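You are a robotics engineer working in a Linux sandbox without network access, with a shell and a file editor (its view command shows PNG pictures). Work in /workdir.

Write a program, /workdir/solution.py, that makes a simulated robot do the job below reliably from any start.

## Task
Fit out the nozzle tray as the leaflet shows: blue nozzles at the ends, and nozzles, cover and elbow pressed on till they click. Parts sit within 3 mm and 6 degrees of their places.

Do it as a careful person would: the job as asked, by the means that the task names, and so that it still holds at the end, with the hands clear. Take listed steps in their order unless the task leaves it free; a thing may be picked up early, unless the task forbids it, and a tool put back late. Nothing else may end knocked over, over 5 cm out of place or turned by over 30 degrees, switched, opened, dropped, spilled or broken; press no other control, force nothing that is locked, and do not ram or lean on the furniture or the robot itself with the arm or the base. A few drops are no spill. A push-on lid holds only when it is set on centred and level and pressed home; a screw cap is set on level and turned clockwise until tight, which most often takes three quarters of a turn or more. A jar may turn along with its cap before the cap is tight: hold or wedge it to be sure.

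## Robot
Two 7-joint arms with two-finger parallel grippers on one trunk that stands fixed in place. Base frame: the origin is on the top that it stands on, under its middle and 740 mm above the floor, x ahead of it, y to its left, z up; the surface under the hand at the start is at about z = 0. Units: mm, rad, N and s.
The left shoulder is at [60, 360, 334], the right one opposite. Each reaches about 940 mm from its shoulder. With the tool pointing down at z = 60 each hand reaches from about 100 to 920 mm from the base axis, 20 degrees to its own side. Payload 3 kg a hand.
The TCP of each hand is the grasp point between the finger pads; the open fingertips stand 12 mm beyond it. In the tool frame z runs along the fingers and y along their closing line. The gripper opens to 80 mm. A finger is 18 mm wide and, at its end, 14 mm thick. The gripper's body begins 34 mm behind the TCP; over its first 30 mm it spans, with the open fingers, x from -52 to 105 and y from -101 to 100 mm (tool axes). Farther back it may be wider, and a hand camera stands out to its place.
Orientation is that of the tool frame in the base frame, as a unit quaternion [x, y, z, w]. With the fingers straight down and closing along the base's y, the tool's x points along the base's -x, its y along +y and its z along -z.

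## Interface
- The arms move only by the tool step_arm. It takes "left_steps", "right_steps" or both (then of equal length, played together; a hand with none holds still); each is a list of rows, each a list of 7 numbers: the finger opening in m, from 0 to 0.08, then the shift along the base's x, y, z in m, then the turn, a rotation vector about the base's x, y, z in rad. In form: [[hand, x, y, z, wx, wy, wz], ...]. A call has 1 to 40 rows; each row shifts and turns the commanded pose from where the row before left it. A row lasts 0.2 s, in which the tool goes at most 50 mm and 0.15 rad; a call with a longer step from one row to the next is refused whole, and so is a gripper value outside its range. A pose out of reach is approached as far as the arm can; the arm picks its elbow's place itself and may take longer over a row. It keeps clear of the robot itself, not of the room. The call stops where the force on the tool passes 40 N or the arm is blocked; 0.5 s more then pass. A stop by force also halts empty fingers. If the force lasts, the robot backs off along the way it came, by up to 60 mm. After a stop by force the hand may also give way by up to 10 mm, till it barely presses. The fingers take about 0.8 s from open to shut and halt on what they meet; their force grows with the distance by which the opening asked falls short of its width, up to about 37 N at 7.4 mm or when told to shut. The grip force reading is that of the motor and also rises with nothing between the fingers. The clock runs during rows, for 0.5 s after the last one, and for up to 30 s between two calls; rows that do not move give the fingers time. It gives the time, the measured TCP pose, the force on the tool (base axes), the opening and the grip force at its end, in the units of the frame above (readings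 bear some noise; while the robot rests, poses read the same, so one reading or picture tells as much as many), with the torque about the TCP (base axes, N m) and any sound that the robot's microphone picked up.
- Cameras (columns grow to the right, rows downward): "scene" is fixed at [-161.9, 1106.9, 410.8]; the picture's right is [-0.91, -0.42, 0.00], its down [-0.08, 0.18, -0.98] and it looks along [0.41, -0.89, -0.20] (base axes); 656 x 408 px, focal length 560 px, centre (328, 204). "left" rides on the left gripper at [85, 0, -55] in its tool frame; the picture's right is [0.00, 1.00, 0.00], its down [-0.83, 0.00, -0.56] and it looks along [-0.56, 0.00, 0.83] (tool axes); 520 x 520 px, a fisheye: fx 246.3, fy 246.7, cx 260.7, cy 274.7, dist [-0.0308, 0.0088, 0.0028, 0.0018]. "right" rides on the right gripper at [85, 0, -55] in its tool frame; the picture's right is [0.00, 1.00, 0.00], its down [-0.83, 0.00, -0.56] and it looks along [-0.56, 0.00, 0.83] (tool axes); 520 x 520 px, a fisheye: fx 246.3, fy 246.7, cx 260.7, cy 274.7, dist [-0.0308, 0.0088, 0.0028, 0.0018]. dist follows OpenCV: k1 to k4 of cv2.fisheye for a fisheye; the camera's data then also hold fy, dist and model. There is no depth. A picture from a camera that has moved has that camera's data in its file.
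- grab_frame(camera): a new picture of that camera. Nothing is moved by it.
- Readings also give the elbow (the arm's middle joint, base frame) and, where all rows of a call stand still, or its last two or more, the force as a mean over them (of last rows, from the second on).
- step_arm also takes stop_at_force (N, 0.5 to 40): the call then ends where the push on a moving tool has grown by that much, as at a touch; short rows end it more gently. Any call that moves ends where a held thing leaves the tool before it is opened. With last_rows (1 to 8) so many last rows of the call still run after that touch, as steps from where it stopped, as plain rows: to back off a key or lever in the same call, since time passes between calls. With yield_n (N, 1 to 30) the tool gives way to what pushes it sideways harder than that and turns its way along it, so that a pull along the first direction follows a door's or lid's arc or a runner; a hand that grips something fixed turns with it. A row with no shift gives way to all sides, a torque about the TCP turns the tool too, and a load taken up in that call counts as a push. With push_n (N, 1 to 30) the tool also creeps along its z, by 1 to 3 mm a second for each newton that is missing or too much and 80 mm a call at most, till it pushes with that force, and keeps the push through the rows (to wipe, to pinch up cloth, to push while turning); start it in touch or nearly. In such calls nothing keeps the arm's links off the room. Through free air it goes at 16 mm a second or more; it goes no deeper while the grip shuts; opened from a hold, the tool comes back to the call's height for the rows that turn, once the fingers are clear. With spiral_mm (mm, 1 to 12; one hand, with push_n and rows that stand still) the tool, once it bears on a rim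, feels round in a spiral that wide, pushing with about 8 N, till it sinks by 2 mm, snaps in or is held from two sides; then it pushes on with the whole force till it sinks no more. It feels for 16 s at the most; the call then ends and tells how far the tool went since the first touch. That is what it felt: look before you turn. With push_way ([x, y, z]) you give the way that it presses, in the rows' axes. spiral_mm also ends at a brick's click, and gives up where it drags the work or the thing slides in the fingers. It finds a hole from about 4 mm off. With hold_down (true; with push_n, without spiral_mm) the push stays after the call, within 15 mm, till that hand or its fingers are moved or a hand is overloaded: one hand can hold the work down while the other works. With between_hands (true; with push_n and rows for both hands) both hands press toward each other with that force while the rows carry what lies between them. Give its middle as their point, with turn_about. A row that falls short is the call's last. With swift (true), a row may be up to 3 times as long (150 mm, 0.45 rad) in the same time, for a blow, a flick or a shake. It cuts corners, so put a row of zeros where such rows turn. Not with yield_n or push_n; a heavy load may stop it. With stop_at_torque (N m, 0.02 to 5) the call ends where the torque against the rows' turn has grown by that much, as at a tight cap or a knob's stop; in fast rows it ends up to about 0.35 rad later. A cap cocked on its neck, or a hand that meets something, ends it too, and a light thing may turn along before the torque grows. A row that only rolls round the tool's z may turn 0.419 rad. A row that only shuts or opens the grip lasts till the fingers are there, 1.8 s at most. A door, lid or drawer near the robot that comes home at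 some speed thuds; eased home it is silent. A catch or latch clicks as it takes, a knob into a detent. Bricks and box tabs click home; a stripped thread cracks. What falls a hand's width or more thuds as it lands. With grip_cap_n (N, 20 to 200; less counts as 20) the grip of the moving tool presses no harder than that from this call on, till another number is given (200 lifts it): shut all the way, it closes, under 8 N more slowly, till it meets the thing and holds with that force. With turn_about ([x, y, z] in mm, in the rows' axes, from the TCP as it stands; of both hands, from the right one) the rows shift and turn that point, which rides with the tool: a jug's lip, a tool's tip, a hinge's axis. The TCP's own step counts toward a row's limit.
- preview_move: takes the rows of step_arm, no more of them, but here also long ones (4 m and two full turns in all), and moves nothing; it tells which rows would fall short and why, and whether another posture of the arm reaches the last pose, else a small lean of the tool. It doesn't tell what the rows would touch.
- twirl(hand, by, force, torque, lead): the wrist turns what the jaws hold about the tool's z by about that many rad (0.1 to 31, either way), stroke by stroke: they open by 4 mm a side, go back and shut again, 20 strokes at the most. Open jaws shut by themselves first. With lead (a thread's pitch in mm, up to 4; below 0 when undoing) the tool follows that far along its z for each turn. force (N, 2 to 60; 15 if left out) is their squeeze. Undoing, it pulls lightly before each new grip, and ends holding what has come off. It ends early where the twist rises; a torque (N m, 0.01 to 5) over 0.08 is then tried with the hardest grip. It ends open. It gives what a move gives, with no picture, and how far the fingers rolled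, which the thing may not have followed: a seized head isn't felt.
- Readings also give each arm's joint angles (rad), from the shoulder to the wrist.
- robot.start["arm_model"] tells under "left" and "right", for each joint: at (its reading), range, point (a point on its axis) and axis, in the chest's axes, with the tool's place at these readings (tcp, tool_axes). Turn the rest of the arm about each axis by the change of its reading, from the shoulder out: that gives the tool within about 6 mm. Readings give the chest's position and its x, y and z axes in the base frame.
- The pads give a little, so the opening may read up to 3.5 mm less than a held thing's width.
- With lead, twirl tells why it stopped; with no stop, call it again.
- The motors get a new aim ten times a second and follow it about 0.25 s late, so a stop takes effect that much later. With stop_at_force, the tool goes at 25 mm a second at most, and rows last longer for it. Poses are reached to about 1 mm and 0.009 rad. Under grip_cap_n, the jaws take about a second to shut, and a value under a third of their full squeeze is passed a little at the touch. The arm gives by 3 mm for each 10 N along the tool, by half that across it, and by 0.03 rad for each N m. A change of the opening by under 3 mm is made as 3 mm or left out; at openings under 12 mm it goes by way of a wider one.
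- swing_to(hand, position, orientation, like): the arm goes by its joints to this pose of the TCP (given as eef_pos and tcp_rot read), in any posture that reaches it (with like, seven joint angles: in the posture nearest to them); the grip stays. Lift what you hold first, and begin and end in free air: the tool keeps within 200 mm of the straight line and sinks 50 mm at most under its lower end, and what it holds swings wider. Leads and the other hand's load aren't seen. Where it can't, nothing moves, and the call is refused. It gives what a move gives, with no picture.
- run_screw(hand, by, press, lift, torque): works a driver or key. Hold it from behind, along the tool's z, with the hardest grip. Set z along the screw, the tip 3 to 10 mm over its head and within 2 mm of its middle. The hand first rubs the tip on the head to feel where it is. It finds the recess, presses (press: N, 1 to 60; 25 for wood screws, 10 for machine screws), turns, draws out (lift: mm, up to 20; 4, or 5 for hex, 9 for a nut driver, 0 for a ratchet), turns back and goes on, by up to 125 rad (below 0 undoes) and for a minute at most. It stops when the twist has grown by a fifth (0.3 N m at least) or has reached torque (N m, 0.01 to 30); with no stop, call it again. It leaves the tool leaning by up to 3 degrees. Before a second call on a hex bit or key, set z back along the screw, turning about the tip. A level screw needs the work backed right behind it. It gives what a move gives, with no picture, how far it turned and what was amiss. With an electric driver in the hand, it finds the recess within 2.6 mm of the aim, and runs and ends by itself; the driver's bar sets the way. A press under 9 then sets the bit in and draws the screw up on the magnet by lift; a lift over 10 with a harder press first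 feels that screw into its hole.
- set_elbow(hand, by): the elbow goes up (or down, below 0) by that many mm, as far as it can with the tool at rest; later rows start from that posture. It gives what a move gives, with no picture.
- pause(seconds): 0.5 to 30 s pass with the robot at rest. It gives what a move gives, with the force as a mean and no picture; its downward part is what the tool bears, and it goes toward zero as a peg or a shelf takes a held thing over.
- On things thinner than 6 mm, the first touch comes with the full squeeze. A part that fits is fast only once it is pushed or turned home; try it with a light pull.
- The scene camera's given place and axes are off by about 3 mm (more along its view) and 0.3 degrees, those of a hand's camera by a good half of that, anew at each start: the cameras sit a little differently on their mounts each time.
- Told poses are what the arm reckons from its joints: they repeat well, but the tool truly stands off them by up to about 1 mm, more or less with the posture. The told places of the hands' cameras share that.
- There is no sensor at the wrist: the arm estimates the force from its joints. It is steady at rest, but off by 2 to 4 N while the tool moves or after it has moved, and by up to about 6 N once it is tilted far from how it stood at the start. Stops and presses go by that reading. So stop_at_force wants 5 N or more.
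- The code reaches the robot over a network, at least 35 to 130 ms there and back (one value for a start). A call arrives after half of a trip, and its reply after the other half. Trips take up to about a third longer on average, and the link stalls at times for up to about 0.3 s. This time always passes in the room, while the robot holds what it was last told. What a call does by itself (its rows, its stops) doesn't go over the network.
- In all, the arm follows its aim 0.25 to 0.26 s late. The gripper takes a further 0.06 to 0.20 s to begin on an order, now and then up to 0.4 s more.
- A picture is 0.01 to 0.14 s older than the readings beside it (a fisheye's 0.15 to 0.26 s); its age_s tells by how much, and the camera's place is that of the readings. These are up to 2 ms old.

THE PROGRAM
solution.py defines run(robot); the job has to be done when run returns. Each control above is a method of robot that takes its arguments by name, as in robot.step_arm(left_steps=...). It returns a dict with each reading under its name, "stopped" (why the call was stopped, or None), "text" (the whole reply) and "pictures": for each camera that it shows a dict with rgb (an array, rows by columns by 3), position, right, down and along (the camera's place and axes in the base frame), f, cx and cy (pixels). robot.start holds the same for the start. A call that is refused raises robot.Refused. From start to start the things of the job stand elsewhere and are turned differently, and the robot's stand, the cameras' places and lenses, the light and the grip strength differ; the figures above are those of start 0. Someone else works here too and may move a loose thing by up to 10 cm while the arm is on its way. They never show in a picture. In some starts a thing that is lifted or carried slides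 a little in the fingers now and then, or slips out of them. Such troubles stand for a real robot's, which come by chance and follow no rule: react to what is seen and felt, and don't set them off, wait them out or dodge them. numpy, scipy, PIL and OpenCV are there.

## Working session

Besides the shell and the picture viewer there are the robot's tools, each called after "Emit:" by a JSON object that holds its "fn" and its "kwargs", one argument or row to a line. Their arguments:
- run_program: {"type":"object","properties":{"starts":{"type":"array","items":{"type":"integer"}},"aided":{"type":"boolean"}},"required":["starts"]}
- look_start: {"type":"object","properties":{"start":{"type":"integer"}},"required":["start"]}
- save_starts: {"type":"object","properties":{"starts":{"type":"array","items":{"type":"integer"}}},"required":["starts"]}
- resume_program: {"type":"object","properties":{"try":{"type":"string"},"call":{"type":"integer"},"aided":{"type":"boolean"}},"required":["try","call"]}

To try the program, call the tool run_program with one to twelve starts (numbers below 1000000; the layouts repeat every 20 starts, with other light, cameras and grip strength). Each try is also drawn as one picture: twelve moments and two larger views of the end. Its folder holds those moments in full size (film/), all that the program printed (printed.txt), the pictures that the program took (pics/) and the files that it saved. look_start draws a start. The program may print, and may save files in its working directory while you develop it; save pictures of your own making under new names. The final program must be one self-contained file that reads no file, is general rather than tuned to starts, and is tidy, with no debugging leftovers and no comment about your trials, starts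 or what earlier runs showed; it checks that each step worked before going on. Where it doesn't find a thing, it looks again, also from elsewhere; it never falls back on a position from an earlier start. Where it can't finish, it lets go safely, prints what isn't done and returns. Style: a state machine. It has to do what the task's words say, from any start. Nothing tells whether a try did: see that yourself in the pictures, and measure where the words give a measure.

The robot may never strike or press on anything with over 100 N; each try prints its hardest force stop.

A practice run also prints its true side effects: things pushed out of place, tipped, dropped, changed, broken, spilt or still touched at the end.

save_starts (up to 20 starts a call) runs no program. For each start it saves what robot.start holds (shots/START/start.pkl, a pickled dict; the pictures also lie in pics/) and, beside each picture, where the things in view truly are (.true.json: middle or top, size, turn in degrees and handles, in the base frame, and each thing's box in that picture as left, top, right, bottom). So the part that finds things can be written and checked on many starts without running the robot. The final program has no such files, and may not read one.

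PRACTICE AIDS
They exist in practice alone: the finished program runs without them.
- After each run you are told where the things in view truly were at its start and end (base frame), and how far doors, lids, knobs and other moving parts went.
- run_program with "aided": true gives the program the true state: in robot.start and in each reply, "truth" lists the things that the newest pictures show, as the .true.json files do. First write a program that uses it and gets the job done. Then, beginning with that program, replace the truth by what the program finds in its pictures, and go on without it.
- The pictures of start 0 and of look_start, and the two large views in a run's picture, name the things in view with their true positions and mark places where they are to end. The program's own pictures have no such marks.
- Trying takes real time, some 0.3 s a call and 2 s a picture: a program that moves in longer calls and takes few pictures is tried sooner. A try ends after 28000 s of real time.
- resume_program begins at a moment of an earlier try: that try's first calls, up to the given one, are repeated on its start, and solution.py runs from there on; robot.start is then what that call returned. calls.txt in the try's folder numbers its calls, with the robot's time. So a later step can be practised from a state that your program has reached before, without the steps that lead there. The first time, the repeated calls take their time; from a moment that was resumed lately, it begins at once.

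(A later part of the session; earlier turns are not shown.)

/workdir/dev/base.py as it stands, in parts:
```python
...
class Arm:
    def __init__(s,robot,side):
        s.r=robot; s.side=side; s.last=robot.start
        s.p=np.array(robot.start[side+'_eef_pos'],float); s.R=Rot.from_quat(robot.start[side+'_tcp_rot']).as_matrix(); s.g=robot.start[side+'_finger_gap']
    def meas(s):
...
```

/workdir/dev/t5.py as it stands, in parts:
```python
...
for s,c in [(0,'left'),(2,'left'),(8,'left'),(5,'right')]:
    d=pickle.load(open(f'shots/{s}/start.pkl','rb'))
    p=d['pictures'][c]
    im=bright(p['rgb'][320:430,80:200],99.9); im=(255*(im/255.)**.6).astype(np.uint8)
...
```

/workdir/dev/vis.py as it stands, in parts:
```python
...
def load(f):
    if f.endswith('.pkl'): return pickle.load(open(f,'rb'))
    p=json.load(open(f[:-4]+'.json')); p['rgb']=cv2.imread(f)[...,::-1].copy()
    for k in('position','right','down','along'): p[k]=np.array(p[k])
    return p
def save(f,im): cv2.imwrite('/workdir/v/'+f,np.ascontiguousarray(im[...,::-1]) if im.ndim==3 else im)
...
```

View /workdir/v/a.png

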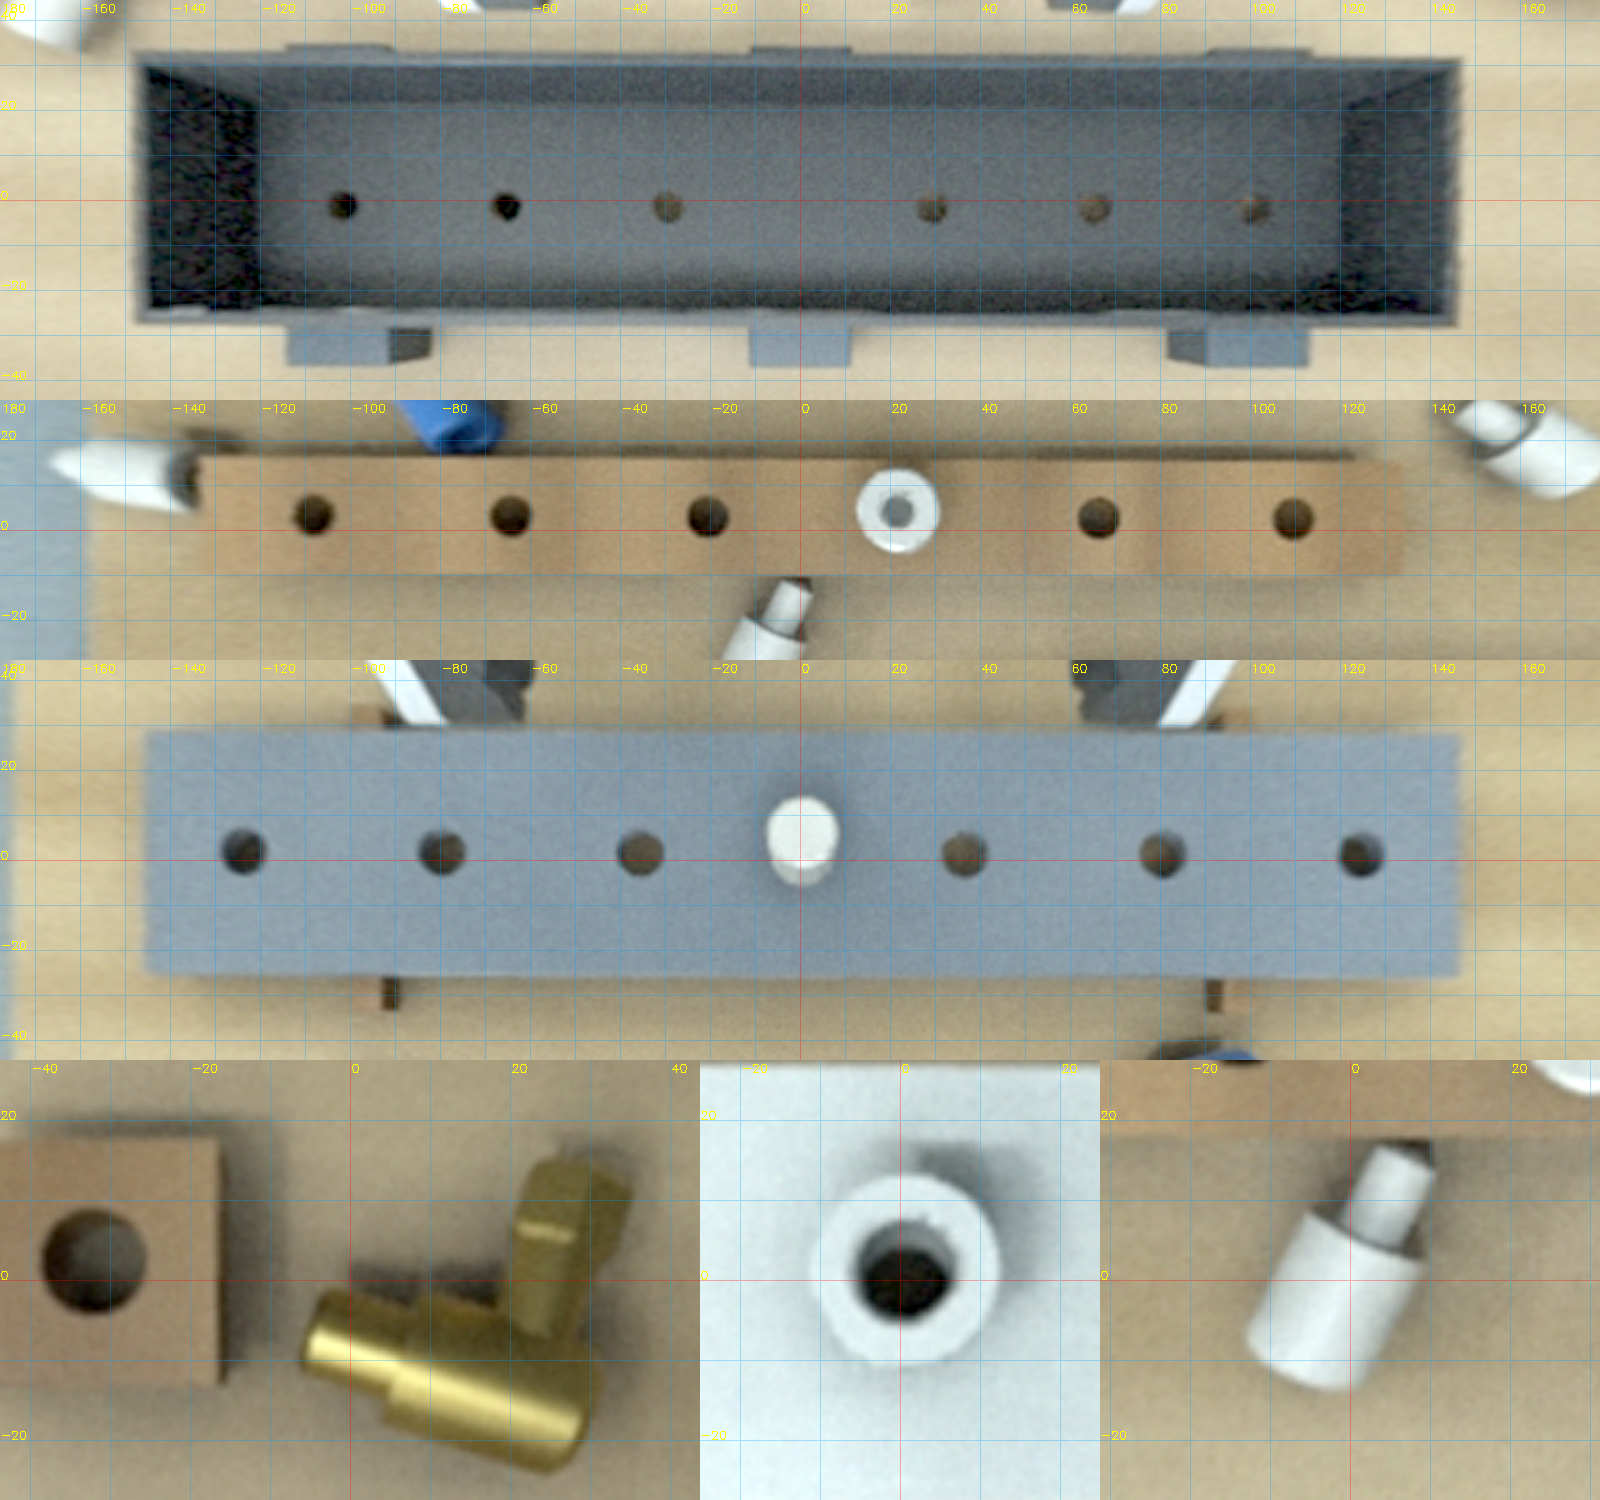

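```bash
cd /workdir; mkdir -p src; cat > src/10_geometry.py <<'E'
import cv2
import numpy as np
from scipy.spatial.transform import Rotation

# ---------------------------------------------------------------- frames (mm, rad; poses are 4 x 4 matrices)

EX, EY, EZ = np.eye(3)


def unit(v):
    v = np.asarray(v, float)
    return v / (np.linalg.norm(v, axis=-1, keepdims=True) + 1e-12)


def pose(p=(0, 0, 0), R=None):
    T = np.eye(4)
    T[:3, 3] = p
    if R is not None:
        T[:3, :3] = R
    return T


def shift(x=0.0, y=0.0, z=0.0):
    return pose((x, y, z))


def turn(axis, degrees):
    return pose(R=Rotation.from_rotvec(np.radians(degrees) * unit(axis)).as_matrix())


def twist(x):
    """The pose for a shift x[:3] and a rotation vector x[3:]."""
    return pose(x[:3], cv2.Rodrigues(np.array(x[3:], float))[0])


def inverse(T):
    return pose(-T[:3, :3].T @ T[:3, 3], T[:3, :3].T)


def apply(T, P):
    return np.asarray(P, float) @ T[:3, :3].T + T[:3, 3]


def rotation_between(A, B):
    """The rotation vector, in the outer axes, that takes pose A to pose B."""
    return Rotation.from_matrix(B[:3, :3] @ A[:3, :3].T).as_rotvec()


def angle(a, b):
    return np.degrees(np.arccos(np.clip(unit(a) @ unit(b), -1, 1)))


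def heading(v):
    return np.degrees(np.arctan2(v[1], v[0]))


def blend(A, B, s):
    R = Rotation.from_rotvec(s * rotation_between(A, B)).as_matrix() @ A[:3, :3]
    return pose(A[:3, 3] + s * (B[:3, 3] - A[:3, 3]), R)


def across(axis):
    """Two unit vectors square to the axis and to each other."""
    u = unit(np.cross(axis, EX if abs(axis[0]) < 0.8 else EY))
    return u, np.cross(axis, u)


# ---------------------------------------------------------------- solids

class Line:
    """A straight edge."""

    def __init__(self, a, b):
        self.a, self.b = np.array(a, float), np.array(b, float)

    def edges(self, eye, step):
        n = max(2, int(np.linalg.norm(self.b - self.a) / step))
        s = (np.arange(n)[:, None] + 0.5) / n
        return self.a + s * (self.b - self.a), np.tile(unit(self.b - self.a), (n, 1))


class Ring:
    """A round edge, such as the rim of a hole."""

    def __init__(self, centre, radius, axis=EZ):
        self.centre, self.radius, self.axis = np.array(centre, float), radius, unit(axis)

    def edges(self, eye, step):
        n = max(16, int(2 * np.pi * self.radius / step))
        a = np.arange(n)[:, None] * 2 * np.pi / n
        u, v = across(self.axis)
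        return self.centre + self.radius * (np.cos(a) * u + np.sin(a) * v), np.cos(a) * v - np.sin(a) * u


class Rod:
    """A cylinder, or a cone's frustum, between two points."""

    def __init__(self, a, b, ra, rb=None):
        self.a, self.b = np.array(a, float), np.array(b, float)
        self.ra, self.rb = ra, ra if rb is None else rb
        self.length, self.axis = np.linalg.norm(self.b - self.a), unit(self.b - self.a)

    def distance(self, P):
        d = P - self.a
        h = d @ self.axis
        r = np.sqrt(np.maximum((d * d).sum(-1) - h * h, 0))
        dr = r - (self.ra + (self.rb - self.ra) * np.clip(h / self.length, 0, 1))
        dh = np.maximum(-h, h - self.length)
        return np.hypot(np.maximum(dr, 0), np.maximum(dh, 0)) + np.minimum(np.maximum(dr, dh), 0)

    def edges(self, eye, step):
        found = [Ring(self.a, self.ra, self.axis), Ring(self.b, self.rb, self.axis)]
        d = eye - self.a
        h = d @ self.axis
        out = d - h * self.axis
        c = (self.ra + (self.rb - self.ra) * h / self.length) / (np.linalg.norm(out) + 1e-9)
        if abs(c) < 0.95:
            for side in (1, -1):
                n = c * unit(out) + side * np.sqrt(1 - c * c) * np.cross(self.axis, unit(out))
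                found.append(Line(self.a + self.ra * n, self.b + self.rb * n))
        return gather_edges(found, eye, step)

    def surface(self, step):
        levels = np.linspace(0, 1, int(np.ceil(self.length / step)) + 1)
        rings = [Ring(self.a + s * (self.b - self.a), self.ra + s * (self.rb - self.ra), self.axis) for s in levels]
        return np.vstack([gather_edges(rings, None, step)[0], self.a, self.b])


class Box:
    """A block, square to the axes, between two corners."""

    def __init__(self, a, b):
        self.lo, self.hi = np.minimum(a, b).astype(float), np.maximum(a, b).astype(float)

    def distance(self, P):
        q = np.maximum(self.lo - P, P - self.hi)
        return np.linalg.norm(np.maximum(q, 0), axis=-1) + np.minimum(q.max(-1), 0)

    def surface(self, step):
        ticks = [np.linspace(lo, hi, int(np.ceil((hi - lo) / step)) + 1) for lo, hi in zip(self.lo, self.hi)]
        P = np.stack(np.meshgrid(*ticks), -1).reshape(-1, 3)
        return P[self.distance(P) > -1e-6]


def gather_edges(items, eye, step):
    parts = [item.edges(eye, step) for item in items]
    return np.vstack([p for p, _ in parts]), np.vstack([t for _, t in parts])


def rectangle(length, width, z):
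    corners = [(sx * length / 2, sy * width / 2, z) for sx, sy in ((1, 1), (-1, 1), (-1, -1), (1, -1))]
    return [Line(corners[i - 1], corners[i]) for i in range(4)]


class Shape:
    """A thing's solids and the further edges (marks) by which it is seen, in its own frame."""

    def __init__(self, solids, marks=(), step=1.5):
        self.solids, self.step = solids, step
        self.drawn = [s for s in solids if isinstance(s, Rod)] + list(marks)

    def distance(self, P):
        return np.min([s.distance(P) for s in self.solids], axis=0)

    def surface(self, step):
        return np.vstack([s.surface(step) for s in self.solids])

    def hides(self, P, eye, margin):
        """Which points cannot be seen from the eye because of this shape."""
        if not self.solids:
            return np.zeros(len(P), bool)
        way = np.r_[0.6, 1.2, np.arange(2.0, 20), np.arange(20.0, 90, 2)]
        rays = P[:, None] + way[:, None] * unit(eye - P)[:, None]
        return self.distance(rays).min(1) < margin

    def outline(self, eye):
        """Points and tangents of the edges that show from the eye."""
        P, tangent = gather_edges(self.drawn, eye, self.step)
        seen = ~self.hides(P, eye, -0.12)
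        return P[seen], tangent[seen]
E
cat > src/30_camera.py <<'E'

# ---------------------------------------------------------------- pictures

MOUNT = pose((85, 0, -55), np.array([(0, 1, 0), (-0.82625, 0, -0.5633), (-0.5633, 0, 0.82625)]).T)
LENS_FIELD = 1.04


class View:
    """One picture of a hand's camera, with the camera's pose corrected by its calibrated mount."""

    def __init__(self, picture, gap, mount=MOUNT):
        axes = np.array([picture[k] for k in ("right", "down", "along")], float).T
        u, _, vt = np.linalg.svd(axes)
        self.tool = pose(picture["position"], u @ vt) @ inverse(MOUNT)
        self.gap = gap
        self.set_mount(mount)
        self.centre = np.array([picture["cx"], picture["cy"]])
        self.focal = np.array([picture["f"], picture["fy"]])
        self.dist = np.array(picture["dist"], float)
        self.rgb = cv2.GaussianBlur(np.asarray(picture["rgb"], np.float32), (0, 0), 0.6)
        h, w = self.rgb.shape[:2]
        own_body = self.rgb[int(0.89 * h):int(0.95 * h), int(0.35 * w):int(0.65 * w)]
        white = np.median(own_body.reshape(-1, 3), axis=0)
        self.rgb *= white.mean() / white
        self.rgb /= np.percentile(self.rgb[int(0.1 * h):int(0.8 * h), int(0.2 * w):int(0.8 * w)].mean(-1), 90)

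    def set_mount(self, mount):
        self.T = self.tool @ mount
        self.eye = self.T[:3, 3]

    def off_axis(self, P):
        return np.arccos(np.clip(unit(P - self.eye) @ self.T[:3, 2], -1, 1))

    def project(self, P):
        c = (P - self.eye) @ self.T[:3, :3]
        r = np.hypot(c[..., 0], c[..., 1]) + 1e-9
        a = np.arctan2(r, c[..., 2])
        k, a2 = self.dist, a * a
        bent = a * (1 + a2 * (k[0] + a2 * (k[1] + a2 * (k[2] + a2 * k[3]))))
        return self.centre + self.focal * c[..., :2] * (bent / r)[..., None]

    def sample(self, uv):
        uv = uv.astype(np.float32)
        return cv2.remap(self.rgb, uv[..., 0], uv[..., 1], cv2.INTER_CUBIC, borderMode=cv2.BORDER_REPLICATE)
E
cat > dev/lib.py <<'E'
import glob,pickle,json,os,sys
_ns=globals()
for _f in sorted(glob.glob('/workdir/src/*.py')):
    exec(compile(open(_f).read(),_f,'exec'),_ns)
from vis import load,save,bright
E
cat > dev/t8.py <<'E'
import sys; sys.path.insert(0,'dev')
from lib import *
def edge_offsets(v,P,tan,reach):
    uv=v.project(P); t=unit(v.project(P+0.1*tan)-uv); n=np.stack([-t[:,1],t[:,0]],1)
    s=np.arange(-reach,reach+.01,.25)
    prof=v.sample(uv[:,None]+s[:,None]*n[:,None]).mean(-1)
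    g=np.abs(np.gradient(prof,axis=1)); g=cv2.GaussianBlur(g,(0,0),2,sigmaY=1e-3)
    k=g.argmax(1); return uv,n,s[k],g.max(1)
def pad(w,x1,x0,z0,z1,gap=80):
    L=[]
    for s in(1,-1):
        y=s*(gap/2+w)
        L+=[Line((x1,y,z0+2),(x1,y,z1-3)),Line((x1-2,y,z0),(x0+3,y,z0)),Line((x1,y-s*1.5,z1),(x1,y-s*6.5,z1)),Line((x0,y-s*1.5,z0),(x0,y-s*6.5,z0))]
    return L
ims=[]
for s,c in [(0,'left'),(5,'right'),(3,'left'),(9,'left')]:
    d=pickle.load(open(f'shots/{s}/start.pkl','rb')); v=View(d['pictures'][c],80)
    im=cv2.resize(np.clip(v.rgb*230,0,255).astype(np.uint8),None,fx=4,fy=4,interpolation=cv2.INTER_CUBIC)
    P,t=gather_edges(pad(9.5,8.75,-8.75,-5.5,12),None,1)
    for u in v.project(apply(v.tool,P)): cv2.circle(im,tuple(int(round(a)) for a in (u+.5)*4-.5),1,(255,0,0),-1)
    ims.append(im[1280:1680,400:1680])
save('a.png',np.vstack(ims))
E
python3 dev/t8.py
```

```text
(no output)
```

View /workdir/v/a.png

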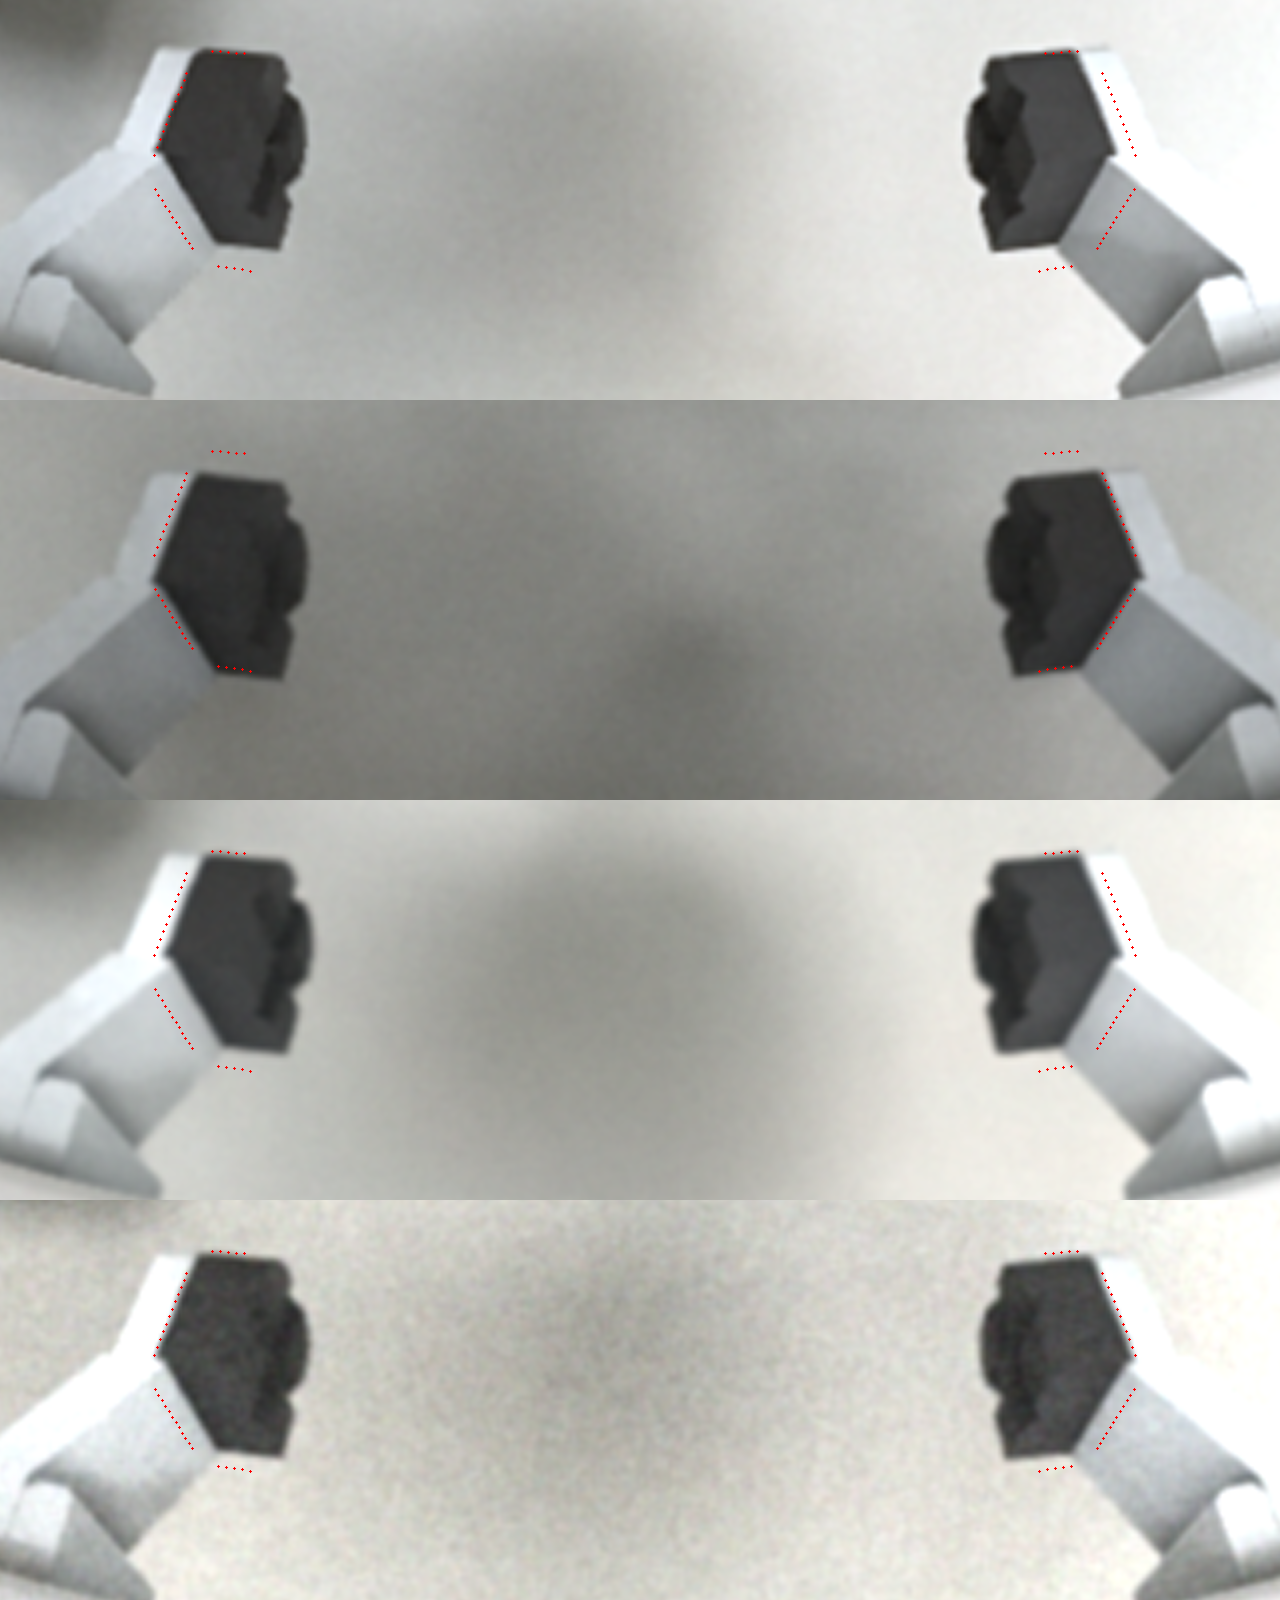

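```bash
cd /workdir; cat > src/40_fit.py <<'E'

# ---------------------------------------------------------------- fitting a shape's edges to pictures

OPPONENT = np.array([[0.58, 0.58, 0.58], [1.4, -1.4, 0.0], [0.8, 0.8, -1.6]], np.float32)


def visible_outline(shape, T, view, blockers=()):
    """The shape's edges at pose T as this view shows them: points and tangents in the shape's frame."""
    P, tangent = shape.outline(apply(inverse(T), view.eye))
    world = apply(T, P)
    seen = view.off_axis(world) < LENS_FIELD - 0.05
    for blocker, at in blockers:
        back = inverse(at)
        seen &= ~blocker.hides(apply(back, world), apply(back, view.eye), 0.3)
    return P[seen], tangent[seen]


def image_normals(view, T, P, tangent):
    uv = view.project(apply(T, P))
    along = unit(view.project(apply(T, P + 0.1 * tangent)) - uv)
    return uv, np.stack([-along[:, 1], along[:, 0]], -1)


def find_edges(view, uv, normal, reach):
    """For each point the nearest strong edge along its normal: its offset in pixels and its contrast."""
    s = np.arange(-reach - 1.5, reach + 1.51, 0.5)
    side = np.stack([normal[:, 1], -normal[:, 0]], -1)
    line = uv[:, None] + s[:, None] * normal[:, None]
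    colour = sum(view.sample(line + k * side[:, None]) for k in (-1, 0, 1)) @ OPPONENT.T / 3
    slope = np.linalg.norm(colour[:, 4:] - colour[:, :-4], axis=-1)
    slope /= np.sqrt(colour[..., 0].mean(1, keepdims=True) + 0.1)
    left, mid, right, s = slope[:, :-2], slope[:, 1:-1], slope[:, 2:], s[3:-3]
    merit = np.sqrt(mid) * ((mid >= left) & (mid > right)) * np.exp(-0.7 * (s / reach) ** 2)
    i, k = np.arange(len(uv)), merit.argmax(1)
    left, mid, right = left[i, k], mid[i, k], right[i, k]
    offset = s[k] + 0.25 * (left - right) / np.minimum(left - 2 * mid + right, -1e-6)
    found = merit[i, k] > 0
    return np.where(found, offset, 0), np.where(found, mid, 0)


class Fit:
    """A fitted pose, with the share of the outline that lies on edges of the pictures."""

    def __init__(self, T, support):
        self.T, self.support = T, support


def fit_edges(shape, T, sights, sigma, frame=None, reaches=(5, 3, 2, 1.5)):
    """Refine pose T on sights, a list of (view, blockers).

    sigma tells how far the pose may stray along and about the axes of frame (mm, degrees; by default
    the base's axes at the shape's origin).
    """
    frame = pose(T[:3, 3]) if frame is None else frame
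    rest = inverse(frame) @ T
    sigma = np.r_[sigma[:3], np.radians(sigma[3:])]
    free = np.flatnonzero(sigma)

    def placed(x):
        full = np.zeros(6)
        full[free] = x * sigma[free]
        return frame @ twist(full) @ rest

    x, support = np.zeros(len(free)), 0.0
    for reach in reaches:
        now, found = placed(x), []
        for view, blockers in sights:
            P, tangent = visible_outline(shape, now, view, blockers)
            if len(P):
                uv, normal = image_normals(view, now, P, tangent)
                offset, contrast = find_edges(view, uv, normal, reach)
                found.append((view, P, uv + offset[:, None] * normal, normal, contrast))
        if not found:
            return Fit(T, 0.0)

        def misses(y):
            at = placed(y)
            return np.concatenate([((v.project(apply(at, P)) - aim) * n).sum(1) for v, P, aim, n, _ in found])

        contrast = np.concatenate([f[4] for f in found])
        trust = np.clip((contrast - 0.03) / 0.15, 0, 1)
        r = misses(x)
        J = np.stack([(misses(x + 0.01 * e) - r) / 0.01 for e in np.eye(len(x))], 1)
        dx = np.zeros(len(x))
        for scale in (1.0, 0.6, 0.4, 0.3):
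            w = trust / (1 + ((r + J @ dx) / (scale * reach)) ** 2) ** 2
            dx = -np.linalg.solve(J.T @ (w[:, None] * J) + np.eye(len(x)), J.T @ (w * r) + x)
        x = x + dx
        support = float(np.mean((np.abs(misses(x)) < 0.8) & (contrast > 0.06)))
    return Fit(placed(x), support)
E
cat > dev/t8.py <<'E'
import sys; sys.path.insert(0,'dev')
from lib import *
from scipy.optimize import least_squares
def pad(q,gap=80):
    L=[]
    for s in(1,-1):
        y=lambda w:s*(gap/2+w)
        L+=[Line((8.75,y(q[0]),-1.5),(8.75,y(q[1]),9)),Line((6,y(q[2]),-4.3),(-6,y(q[3]),-4.3)),Line((8.75,y(3.5),q[4]),(8.75,y(7.5),q[5])),Line((-8.75,y(3),q[6]),(-8.75,y(7),q[7]))]
    return L
V=[]
for s in range(20):
    d=pickle.load(open(f'shots/{s}/start.pkl','rb'))
    for c in('left','right'): V.append(View(d['pictures'][c],d[c+'_finger_gap']))
q=np.array([9.3,9.3,9,9,12,12,-4.3,-4.3]); X=np.zeros((40,6))
def coarse(v,sh):
    P,t=gather_edges(sh.drawn,None,1); uv,n=image_normals(v,v.tool,P,t)
    g=cv2.GaussianBlur(v.rgb.mean(-1),(0,0),1.); best=[]
    for d in np.stack(np.meshgrid(*[np.arange(-4,4.1,.8)]*3),-1).reshape(-1,3):
        u=v.project(apply(v.tool,P+d)); a=v.sample((u+1.5*n)[None])[0].mean(-1); b=v.sample((u-1.5*n)[None])[0].mean(-1)
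        best.append((np.abs(np.log((a+.02)/(b+.02))).sum(),tuple(d)))
    return np.array(max(best)[1])
Ts=[v.tool@pose(coarse(v,Shape([],pad(q,v.gap),1.))) for v in V]
for it in range(5):
    meas=[]
    for i,v in enumerate(V):
        sh=Shape([],pad(q,v.gap),.7)
        T0=v.tool@pose((inverse(v.tool)@Ts[i])[:3,3]); f=fit_edges(sh,T0,[(v,())],[3,3,3,.15,.15,.15],frame=T0@MOUNT,reaches=(3,2,1.5)); Ts[i]=f.T
        m=inverse(MOUNT)@inverse(f.T)@v.tool@MOUNT; X[i]=np.r_[MOUNT[:3,:3]@m[:3,3],np.degrees(Rotation.from_matrix(m[:3,:3]).as_rotvec())]
        P,t=gather_edges(sh.drawn,None,.7); uv,n=image_normals(v,f.T,P,t); o,c=find_edges(v,uv,n,2)
        meas.append((uv+o[:,None]*n,n,c,f.support))
    # shared model with the mean mount error taken out
    mean=X[:,:3].mean(0)
    def res(q):
        return np.concatenate([((v.project(apply(T@pose(mean*1),gather_edges(pad(q,v.gap),None,.7)[0]))-m[0])*m[1]).sum(1)*(m[2]>.1) for v,T,m in zip(V,Ts,meas)])
    ln=[len(l.edges(None,.7)[0]) for l in pad(q)]
    def gather_fixed(q,gap):
        return np.vstack([l.a+((np.arange(n)[:,None]+.5)/n)*(l.b-l.a) for l,n in zip(pad(q,gap),ln)])
    def res(q):
        return np.concatenate([((v.project(apply(T@pose(mean),gather_fixed(q,v.gap)))-m[0])*m[1]).sum(1)*(m[2]>.1) for v,T,m in zip(V,Ts,meas)])
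    r=least_squares(res,q,loss='cauchy',f_scale=.4); q=r.x
    Ts=[T@pose(mean) for T in Ts]
    print(it,q.round(2),mean.round(2),np.median(np.abs(r.fun)).round(3),min(m[3] for m in meas))
print(X.std(0).round(2),X.mean(0).round(2)); print(X[:12].round(2)); print(np.linalg.norm(X[:,:3],axis=1).round(1))
E
python3 dev/t8.py
```

```text
0 [ 9.04  8.91  9.2   9.19 11.47 11.31 -5.42 -5.51] [-0.01  0.4   0.5 ] 0.218 0.7619047619047619
1 [ 9.04  8.89  9.22  9.2  11.46 11.33 -5.43 -5.52] [-0.5   0.39  0.3 ] 0.22 0.8690476190476191
2 [ 9.04  8.89  9.22  9.2  11.48 11.36 -5.42 -5.52] [-0.51  0.39  0.28] 0.219 0.8690476190476191
3 [ 9.05  8.89  9.22  9.2  11.48 11.4  -5.42 -5.52] [-0.51  0.39  0.28] 0.218 0.8690476190476191
4 [ 9.05  8.89  9.22  9.2  11.47 11.47 -5.42 -5.52] [-0.51  0.39  0.28] 0.218 0.8690476190476191
[1.26 0.92 2.04 0.   0.02 0.05] [-0.51  0.39  0.28 -0.   -0.   -0.01]
[[ 0.47  1.12 -3.41  0.    0.01  0.02]
 [ 1.52 -0.68 -0.34 -0.   -0.04 -0.08]
 [ 0.09  1.44 -0.09 -0.   -0.   -0.01]
 [-2.74  0.83  0.89 -0.    0.02  0.04]
 [-1.26  0.8   2.32 -0.    0.02  0.04]
 [ 1.38  1.34 -5.6   0.    0.03  0.06]
 [ 1.29  0.28 -3.46  0.    0.01  0.01]
 [-2.11 -0.18 -0.35  0.   -0.01 -0.03]
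 [-1.57  2.06  1.16 -0.01  0.01  0.02]
 [ 1.03  0.04 -0.51  0.   -0.01 -0.02]
 [-0.78  0.24 -0.13 -0.    0.01  0.02]
 [-0.12 -0.41  0.75 -0.    0.04  0.07]]
[3.6 1.7 1.4 3.  2.8 5.9 3.7 2.2 2.8 1.2 0.8 0.9 2.1 1.8 2.6 3.2 2.4 3.2
 1.8 1.8 1.8 2.  2.2 4.4 1.8 1.6 2.7 3.3 3.2 0.5 5.  0.7 4.3 3.4 1.8 1.3
 1.1 1.4 1.8 2. ]
```

```bash
cd /workdir; sed -i 's/self.centre = np.array(\[picture\["cx"\], picture\["cy"\]\])/self.centre = np.array([picture["cx"], picture["cy"]]) - 0.5/' src/30_camera.py
sed -i 's/-4.3/-5.5/g' dev/t8.py; cat >> dev/t8.py <<'E'
print('two openings')
W=[View(load('runs/004_start0/own16.pkl'),16.),View(load('runs/004_start0/own0.pkl'),0.),V[1]]
d=(inverse(V[1].tool)@Ts[1])[:3,3]-mean
for v in W:
    sh=Shape([],pad(q,v.gap),.7); T=v.tool@pose(d)
    out=[]
    for l in sh.drawn:
        P,t=l.edges(None,.7); uv,n=image_normals(v,T,P,t); o,c=find_edges(v,uv,n,3); out.append(np.median(o))
    print(v.gap,np.round(out,2))
E
python3 dev/t8.py | tail -22 | cut -c1-150 | sed -n '1,3p;19,30p'
```

```text
3 [ 9.31  9.05  8.56  8.56 12.2  12.6  -5.77 -5.86] [-0.02  0.15  0.01] 0.21 0.5238095238095238
4 [ 9.31  9.05  8.56  8.56 12.21 12.69 -5.77 -5.86] [-0.02  0.15  0.  ] 0.21 0.5119047619047619
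[1.26 0.92 1.83 0.   0.02 0.04] [-0.02  0.15  0.   -0.   -0.01 -0.03]
two openings
16.0 [ 0.07  1.09 -0.88  0.04 -0.54 -0.59 -0.38  0.15]
0.0 [-2.76 -1.55  0.72 -0.11  2.21  0.   -0.25  0.18]
79.9 [-0.15 -0.23 -0.54  0.22 -0.19 -0.2  -1.81  0.26]
```

Emit:
{"fn": "save_starts", "kwargs": {
  "starts": [20,21,22,23,24,25,26,27,28,29,30,31,32,33,34,35,36,37,38,39]
}}

```text
shots/20: start.pkl, pics/000_scene.true.json, pics/000_right.true.json, pics/000_left.true.json
shots/21: start.pkl, pics/000_scene.true.json, pics/000_right.true.json, pics/000_left.true.json
shots/22: start.pkl, pics/000_scene.true.json, pics/000_right.true.json, pics/000_left.true.json
shots/23: start.pkl, pics/000_scene.true.json, pics/000_right.true.json, pics/000_left.true.json
shots/24: start.pkl, pics/000_scene.true.json, pics/000_right.true.json, pics/000_left.true.json
shots/25: start.pkl, pics/000_scene.true.json, pics/000_right.true.json, pics/000_left.true.json
shots/26: start.pkl, pics/000_scene.true.json, pics/000_right.true.json, pics/000_left.true.json
shots/27: start.pkl, pics/000_scene.true.json, pics/000_right.true.json, pics/000_left.true.json
shots/28: start.pkl, pics/000_scene.true.json, pics/000_right.true.json, pics/000_left.true.json
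shots/29: start.pkl, pics/000_scene.true.json, pics/000_right.true.json, pics/000_left.true.json
shots/30: start.pkl, pics/000_scene.true.json, pics/000_right.true.json, pics/000_left.true.json
shots/31: start.pkl, pics/000_scene.true.json, pics/000_right.true.json, pics/000_left.true.json
shots/32: start.pkl, pics/000_scene.true.json, pics/000_right.true.json, pics/000_left.true.json
shots/33: start.pkl, pics/000_scene.true.json, pics/000_right.true.json, pics/000_left.true.json
shots/34: start.pkl, pics/000_scene.true.json, pics/000_right.true.json, pics/000_left.true.json
shots/35: start.pkl, pics/000_scene.true.json, pics/000_right.true.json, pics/000_left.true.json
shots/36: start.pkl, pics/000_scene.true.json, pics/000_right.true.json, pics/000_left.true.json
shots/37: start.pkl, pics/000_scene.true.json, pics/000_right.true.json, pics/000_left.true.json
shots/38: start.pkl, pics/000_scene.true.json, pics/000_right.true.json, pics/000_left.true.json
shots/39: start.pkl, pics/000_scene.true.json, pics/000_right.true.json, pics/000_left.true.json
```

Emit:
{"fn": "save_starts", "kwargs": {
  "starts": [40,41,42,43,44,45,46,47,48,49,50,51,52,53,54,55,56,57,58,59]
}}

```text
shots/40: start.pkl, pics/000_scene.true.json, pics/000_right.true.json, pics/000_left.true.json
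shots/41: start.pkl, pics/000_scene.true.json, pics/000_right.true.json, pics/000_left.true.json
shots/42: start.pkl, pics/000_scene.true.json, pics/000_right.true.json, pics/000_left.true.json
shots/43: start.pkl, pics/000_scene.true.json, pics/000_right.true.json, pics/000_left.true.json
shots/44: start.pkl, pics/000_scene.true.json, pics/000_right.true.json, pics/000_left.true.json
shots/45: start.pkl, pics/000_scene.true.json, pics/000_right.true.json, pics/000_left.true.json
shots/46: start.pkl, pics/000_scene.true.json, pics/000_right.true.json, pics/000_left.true.json
shots/47: start.pkl, pics/000_scene.true.json, pics/000_right.true.json, pics/000_left.true.json
shots/48: start.pkl, pics/000_scene.true.json, pics/000_right.true.json, pics/000_left.true.json
shots/49: start.pkl, pics/000_scene.true.json, pics/000_right.true.json, pics/000_left.true.json
shots/50: start.pkl, pics/000_scene.true.json, pics/000_right.true.json, pics/000_left.true.json
shots/51: start.pkl, pics/000_scene.true.json, pics/000_right.true.json, pics/000_left.true.json
shots/52: start.pkl, pics/000_scene.true.json, pics/000_right.true.json, pics/000_left.true.json
shots/53: start.pkl, pics/000_scene.true.json, pics/000_right.true.json, pics/000_left.true.json
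shots/54: start.pkl, pics/000_scene.true.json, pics/000_right.true.json, pics/000_left.true.json
shots/55: start.pkl, pics/000_scene.true.json, pics/000_right.true.json, pics/000_left.true.json
shots/56: start.pkl, pics/000_scene.true.json, pics/000_right.true.json, pics/000_left.true.json
shots/57: start.pkl, pics/000_scene.true.json, pics/000_right.true.json, pics/000_left.true.json
shots/58: start.pkl, pics/000_scene.true.json, pics/000_right.true.json, pics/000_left.true.json
shots/59: start.pkl, pics/000_scene.true.json, pics/000_right.true.json, pics/000_left.true.json
```

```bash
cd /workdir; cat > dev/t8.py <<'E'
import sys; sys.path.insert(0,'dev')
from lib import *
from scipy.optimize import least_squares
def pad(q,gap=80):
    L=[]
    for s in(1,-1):
        y=lambda w:s*(gap/2+w)
        L+=[Line((8.75,y(q[0]),-2.5),(8.75,y(q[1]),9)),Line((5,y(q[2]),-5.5),(-6,y(q[3]),-5.5)),Line((8.75,y(3.5),q[4]),(8.75,y(7.5),q[4])),Line((-8.75,y(3),q[5]),(-8.75,y(7),q[5]))]
    return L
V=[]
for s in range(60):
    d=pickle.load(open(f'shots/{s}/start.pkl','rb'))
    for c in('left','right'): V.append(View(d['pictures'][c],80.))
q=np.array([9.1,8.95,8.6,8.6,11.9,-5.5]); X=np.zeros((len(V),3))
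def coarse(v,sh):
    P,t=gather_edges(sh.drawn,None,1); uv,n=image_normals(v,v.tool,P,t)
    D=np.stack(np.meshgrid(np.arange(-4,4.1,.8),np.arange(-4,4.1,.8),np.arange(-8,8.1,1.)),-1).reshape(-1,3)@MOUNT[:3,:3].T
    u=v.project(apply(v.tool,P[None]+D[:,None])); a=v.sample(u+1.5*n).mean(-1); b=v.sample(u-1.5*n).mean(-1)
    return D[np.abs(np.log((np.abs(a)+.02)/(np.abs(b)+.02))).sum(1).argmax()]
Ts=[v.tool@pose(coarse(v,Shape([],pad(q,v.gap),1.))) for v in V]
for it in range(4):
    meas=[]; ln=[len(l.edges(None,.7)[0]) for l in pad(q)]
    for i,v in enumerate(V):
        sh=Shape([],pad(q,v.gap),.7)
        T0=v.tool@pose((inverse(v.tool)@Ts[i])[:3,3]); f=fit_edges(sh,T0,[(v,())],[3,3,3,0,0,0],frame=T0@MOUNT,reaches=(2,1.5,1.5)); Ts[i]=f.T
        X[i]=-(inverse(v.tool)@f.T)[:3,3]
        P,t=gather_edges(sh.drawn,None,.7); uv,n=image_normals(v,f.T,P,t); o,c=find_edges(v,uv,n,2)
        meas.append((uv+o[:,None]*n,n,c,f.support))
    mean=X.mean(0)
    def gather_fixed(q,gap):
        return np.vstack([l.a+((np.arange(n)[:,None]+.5)/n)*(l.b-l.a) for l,n in zip(pad(q,gap),ln)])
    def res(q):
        return np.concatenate([((v.project(apply(T@pose(mean*[1,0,1]),gather_fixed(q,v.gap)))-m[0])*m[1]).sum(1)*(m[2]>.1) for v,T,m in zip(V,Ts,meas)])
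    def res0(q):
        return np.concatenate([((v.project(apply(T,gather_fixed(q,v.gap)))-m[0])*m[1]).sum(1)*(m[2]>.1) for v,T,m in zip(V,Ts,meas)])
    r=least_squares(res if it<2 else res0,q,loss='cauchy',f_scale=.4); q=r.x
    print(it,q.round(2),mean.round(2),np.median(np.abs(r.fun)).round(3),np.sort([m[3] for m in meas])[:4].round(2))
print((X@MOUNT[:3,:3]).std(0).round(2),(X@MOUNT[:3,:3]).mean(0).round(2), np.abs(X@MOUNT[:3,:3]).max(0))
E
python3 dev/t8.py
```

```text
0 [ 9.36  9.13  8.3   8.31 12.41 -5.52] [-0.32  0.01 -0.27] 0.072 [0.74 0.74 0.74 0.74]
1 [ 9.35  9.16  8.3   8.3  12.44 -5.51] [-0.01  0.01 -0.01] 0.071 [0.85 0.88 0.88 0.88]
2 [ 9.35  9.16  8.3   8.3  12.44 -5.51] [-0.    0.01  0.  ] 0.07 [0.85 0.88 0.88 0.88]
3 [ 9.35  9.16  8.3   8.3  12.44 -5.51] [-0.    0.01  0.  ] 0.07 [0.85 0.88 0.88 0.88]
[0.93 1.01 2.1 ] [0.01 0.   0.  ] [2.14110508 2.48612082 6.23218038]
```

```bash
cd /workdir; cat > src/20_models.py <<'E'

# ---------------------------------------------------------------- the gripper, in its tool frame

TIP = 12.0


def fingers(gap):
    solids = []
    for side in (1, -1):
        for half_width, inner, outer, z0, z1 in ((9, 0, 14.5, -5.5, TIP), (9.5, 8, 18, -10, -5.5),
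                                                 (10, 11, 21.5, -15, -10), (10.5, 13, 26.5, -34, -15)):
            solids.append(Box((-half_width, side * (gap / 2 + inner), z0), (half_width, side * (gap / 2 + outer), z1)))
    return solids


HAND_BODY = [Box((-21, -101, -50), (21, 101, -34)), Box((-27, -102, -65), (27, 102, -50)),
             Box((-32, -102, -102), (32, 102, -65)), Box((-52, -23, -82), (-20, 23, -39)),
             Rod((0, 0, -100), (0, 0, -215), 47), Box((-36, 0, -150), (36, 90, -108))]
HAND_CAMERA = [Box((70, -18, -82), (107, 18, -42)), Box((30, -8, -95), (80, 8, -60))]


def hand_shape(gap):
    return Shape(fingers(gap) + HAND_BODY + HAND_CAMERA)


def pad_marks(gap):
    """The edges of the two black finger pads, as the hand's own camera sees them."""
    marks = []
    for side in (1, -1):
        for a, b in (((8.75, 9.35, -2.5), (8.75, 9.16, 9)), ((5, 8.3, -5.5), (-6, 8.3, -5.5)),
                     ((8.75, 3.5, 12.44), (8.75, 7.5, 12.44)), ((-8.75, 3, -5.5), (-8.75, 7, -5.5))):
            marks.append(Line(*[(x, side * (gap / 2 + y), z) for x, y, z in (a, b)]))
    return Shape([], marks, step=0.7)
E
cat >> src/40_fit.py <<'E'


def calibrate_mount(view):
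    """Where the camera truly sits on the hand, from its own open finger pads; None if they are not made out."""
    marks = pad_marks(view.gap)
    P, tangent = marks.outline(np.zeros(3))
    _, normal = image_normals(view, view.tool, P, tangent)
    lateral = np.arange(-4, 4.1, 0.8)
    offsets = np.stack(np.meshgrid(lateral, lateral, np.arange(-9, 9.1)), -1).reshape(-1, 3) @ MOUNT[:3, :3].T
    uv = view.project(apply(view.tool, P[None] + offsets[:, None]))
    one, other = (np.abs(view.sample(uv + k * normal).mean(-1)) + 0.02 for k in (1.5, -1.5))
    start = view.tool @ pose(offsets[np.abs(np.log(one / other)).sum(1).argmax()])
    fit = fit_edges(marks, start, [(view, ())], (3, 3, 3, 0, 0, 0), reaches=(2, 1.5, 1.5))
    return inverse(fit.T) @ view.tool @ MOUNT if fit.support > 0.6 else None
E
cat > dev/dims.py <<'E'
import sys; sys.path.insert(0,'dev')
from lib import *
from scipy.optimize import least_squares
from scipy.spatial import cKDTree
d=pickle.load(open('shots/0/start.pkl','rb')); M=calibrate_mount(View(d['pictures']['right'],80))
def V(n): return View(load(f'runs/00{3 if n[0]=="t" else 4}_start0/{n}.pkl'),80,M)
def blk(v): return [(Shape(fingers(v.gap)+HAND_BODY[:3]),v.tool)]
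def overlay(v,sh,T,half=45,z=4,blockers=None):
    P,t=visible_outline(sh,T,v,blk(v) if blockers is None else blockers); uv=v.project(apply(T,P)); c=((uv.min(0)+uv.max(0))/2).round().astype(int) if len(uv) else np.array([260,260])
    im=cv2.getRectSubPix((255*np.clip(v.rgb*.8,0,1)**.7).astype(np.uint8),(2*half+1,2*half+1),(float(c[0]),float(c[1])))
    im=cv2.resize(im,None,fx=z,fy=z,interpolation=cv2.INTER_CUBIC)
    for u in uv: cv2.circle(im,tuple(int(round(a)) for a in (u-c+half+.5)*z-.5),1,(0,255,0),-1)
    return im
def dimfit(make,q,T,views,sigma,name):
    q=np.array(q,float); Ts=[T]*len(views); q0=q.copy()
    for it,reach in enumerate((3,2,1.5,1.5)):
        sh=make(q); f=fit_edges(sh,T,[(v,blk(v)) for v in views],sigma,reaches=(4,3,2) if it==0 else (2,1.5)); T=f.T
        data=[]
        for v in views:
            Tv=fit_edges(sh,T,[(v,blk(v))],[.3,.3,.1,0,0,0],reaches=(2,1.5)).T
            P,t=visible_outline(sh,Tv,v,blk(v)); uv,n=image_normals(v,Tv,P,t); o,c=find_edges(v,uv,n,reach)
            eye=apply(inverse(Tv),v.eye)
            data.append((v,Tv,P[c>.08],(uv+o[:,None]*n)[c>.08],n[c>.08],eye))
        def res(y):
            sh=make(y[:len(q)]); out=[(y[:len(q)]-q0)*.05,y[len(q):]*.3]
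            for v,Tv,P,aim,n,eye in data:
                Q,_=gather_edges(sh.drawn,eye,.15); Q=Q[cKDTree(Q).query(P)[1]]
                out.append(((v.project(apply(Tv,Q)+y[len(q):])-aim)*n).sum(1))
            return np.concatenate(out)
        y=np.r_[q,0,0,0]
        for k in range(3):
            r=res(y); J=np.stack([(res(y+.1*e)-res(y-.1*e))/.2 for e in np.eye(len(y))],1); w=1/(1+(r/.5)**2); w[:len(y)]=1
            y=y-np.linalg.solve(J.T@(w[:,None]*J),J.T@(w*r))
        q=y[:len(q)]; T=pose(y[len(q):])@T
    print(name,'dims',q.round(2),'at',T[:3,3].round(2),'x',T[:3,0].round(3),'z',T[:3,2].round(3),'support',round(f.support,2),'res',np.median(np.abs(r)).round(2))
    return [overlay(v,make(q),T) for v in views]
if __name__=='__main__':
    print(M[:3,3])
    rows=[]
    noz=lambda q:Shape([Rod((0,0,0),(0,0,q[0]),q[1]),Rod((0,0,-q[2]),(0,0,0),q[3])],step=1)
    def lying(x,y,z,yaw): return pose((x,y,z))@turn(EZ,yaw)@turn(EX,90)
    rows.append(dimfit(noz,[18,8,12,4],lying(312,99,20,-26+180-90-180+0)@shift(z=-3),[V(n) for n in('top7','top9','o4','o5')],[2,2,1,3,3,10],'white1'))
    rows.append(dimfit(noz,[18,8,12,4],lying(360,-76,20,59-90)@shift(z=-3),[V(n) for n in('top6','top1','o3','top7')],[2,2,1,3,3,10],'white2'))
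    stand=lambda q:Shape([Rod((0,0,0),(0,0,q[0]),q[1])],[Ring((0,0,q[0]),q[2])],step=1)
    rows.append(dimfit(stand,[18,8,3.5],pose((340,68,25)),[V(n) for n in('top7','top8','o4','o5')],[2,2,1,0,0,0],'stand'))
    cone=lambda q:Shape([Rod((0,0,0),(0,0,q[0]),q[1])],step=1)
    rows.append(dimfit(cone,[18,14],pose((332,-154,12)),[V(n) for n in('top6','o2','o3','o6')],[2,2,.5,0,0,0],'cone'))
    elb=lambda q:Shape([Rod((0,0,0),(0,0,q[0]),q[1]),Rod((0,0,-q[2]),(0,0,0),q[3]),Rod((0,0,q[4]),(q[5],0,q[4]),q[6]),Rod((q[5],0,q[4]),(q[7],0,q[4]),q[8])],step=1)
    rows.append(dimfit(elb,[24,9,12,6,16,20,5,29,6.7],lying(331,-387,21,-18)@shift(-10,0,-6),[V(n) for n in('top4','o1','o0','top2')],[2,2,1,3,3,10],'elbow'))
    save('a.png',np.vstack([np.hstack(r) for r in rows]))
E
python3 dev/dims.py
```

```text
[ 87.20992334  -0.93747116 -55.49292829]
white1 dims [17.96  7.89 11.69  3.93] at [316.34  96.82  19.7 ] x [-0.469 -0.883  0.   ] z [-0.883  0.469  0.006] support 0.61 res 0.35
white2 dims [17.62  7.64  9.93  3.48] at [362.09 -73.92  20.62] x [ 0.886 -0.463  0.   ] z [-0.461 -0.882 -0.104] support 0.65 res 0.41
stand dims [17.22  8.03  2.85] at [341.55  67.18  24.23] x [1. 0. 0.] z [0. 0. 1.] support 0.6 res 0.18
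cone dims [15.75 13.96] at [ 332.49 -155.07   12.94] x [1. 0. 0.] z [0. 0. 1.] support 0.83 res 0.15
elbow dims [23.37  8.72 11.29  5.65 15.54 20.    5.37 27.99  6.78] at [ 323.94 -378.62   22.43] x [ 0.956 -0.289 -0.05 ] z [-0.29  -0.957 -0.018] support 0.59 res 0.41
```

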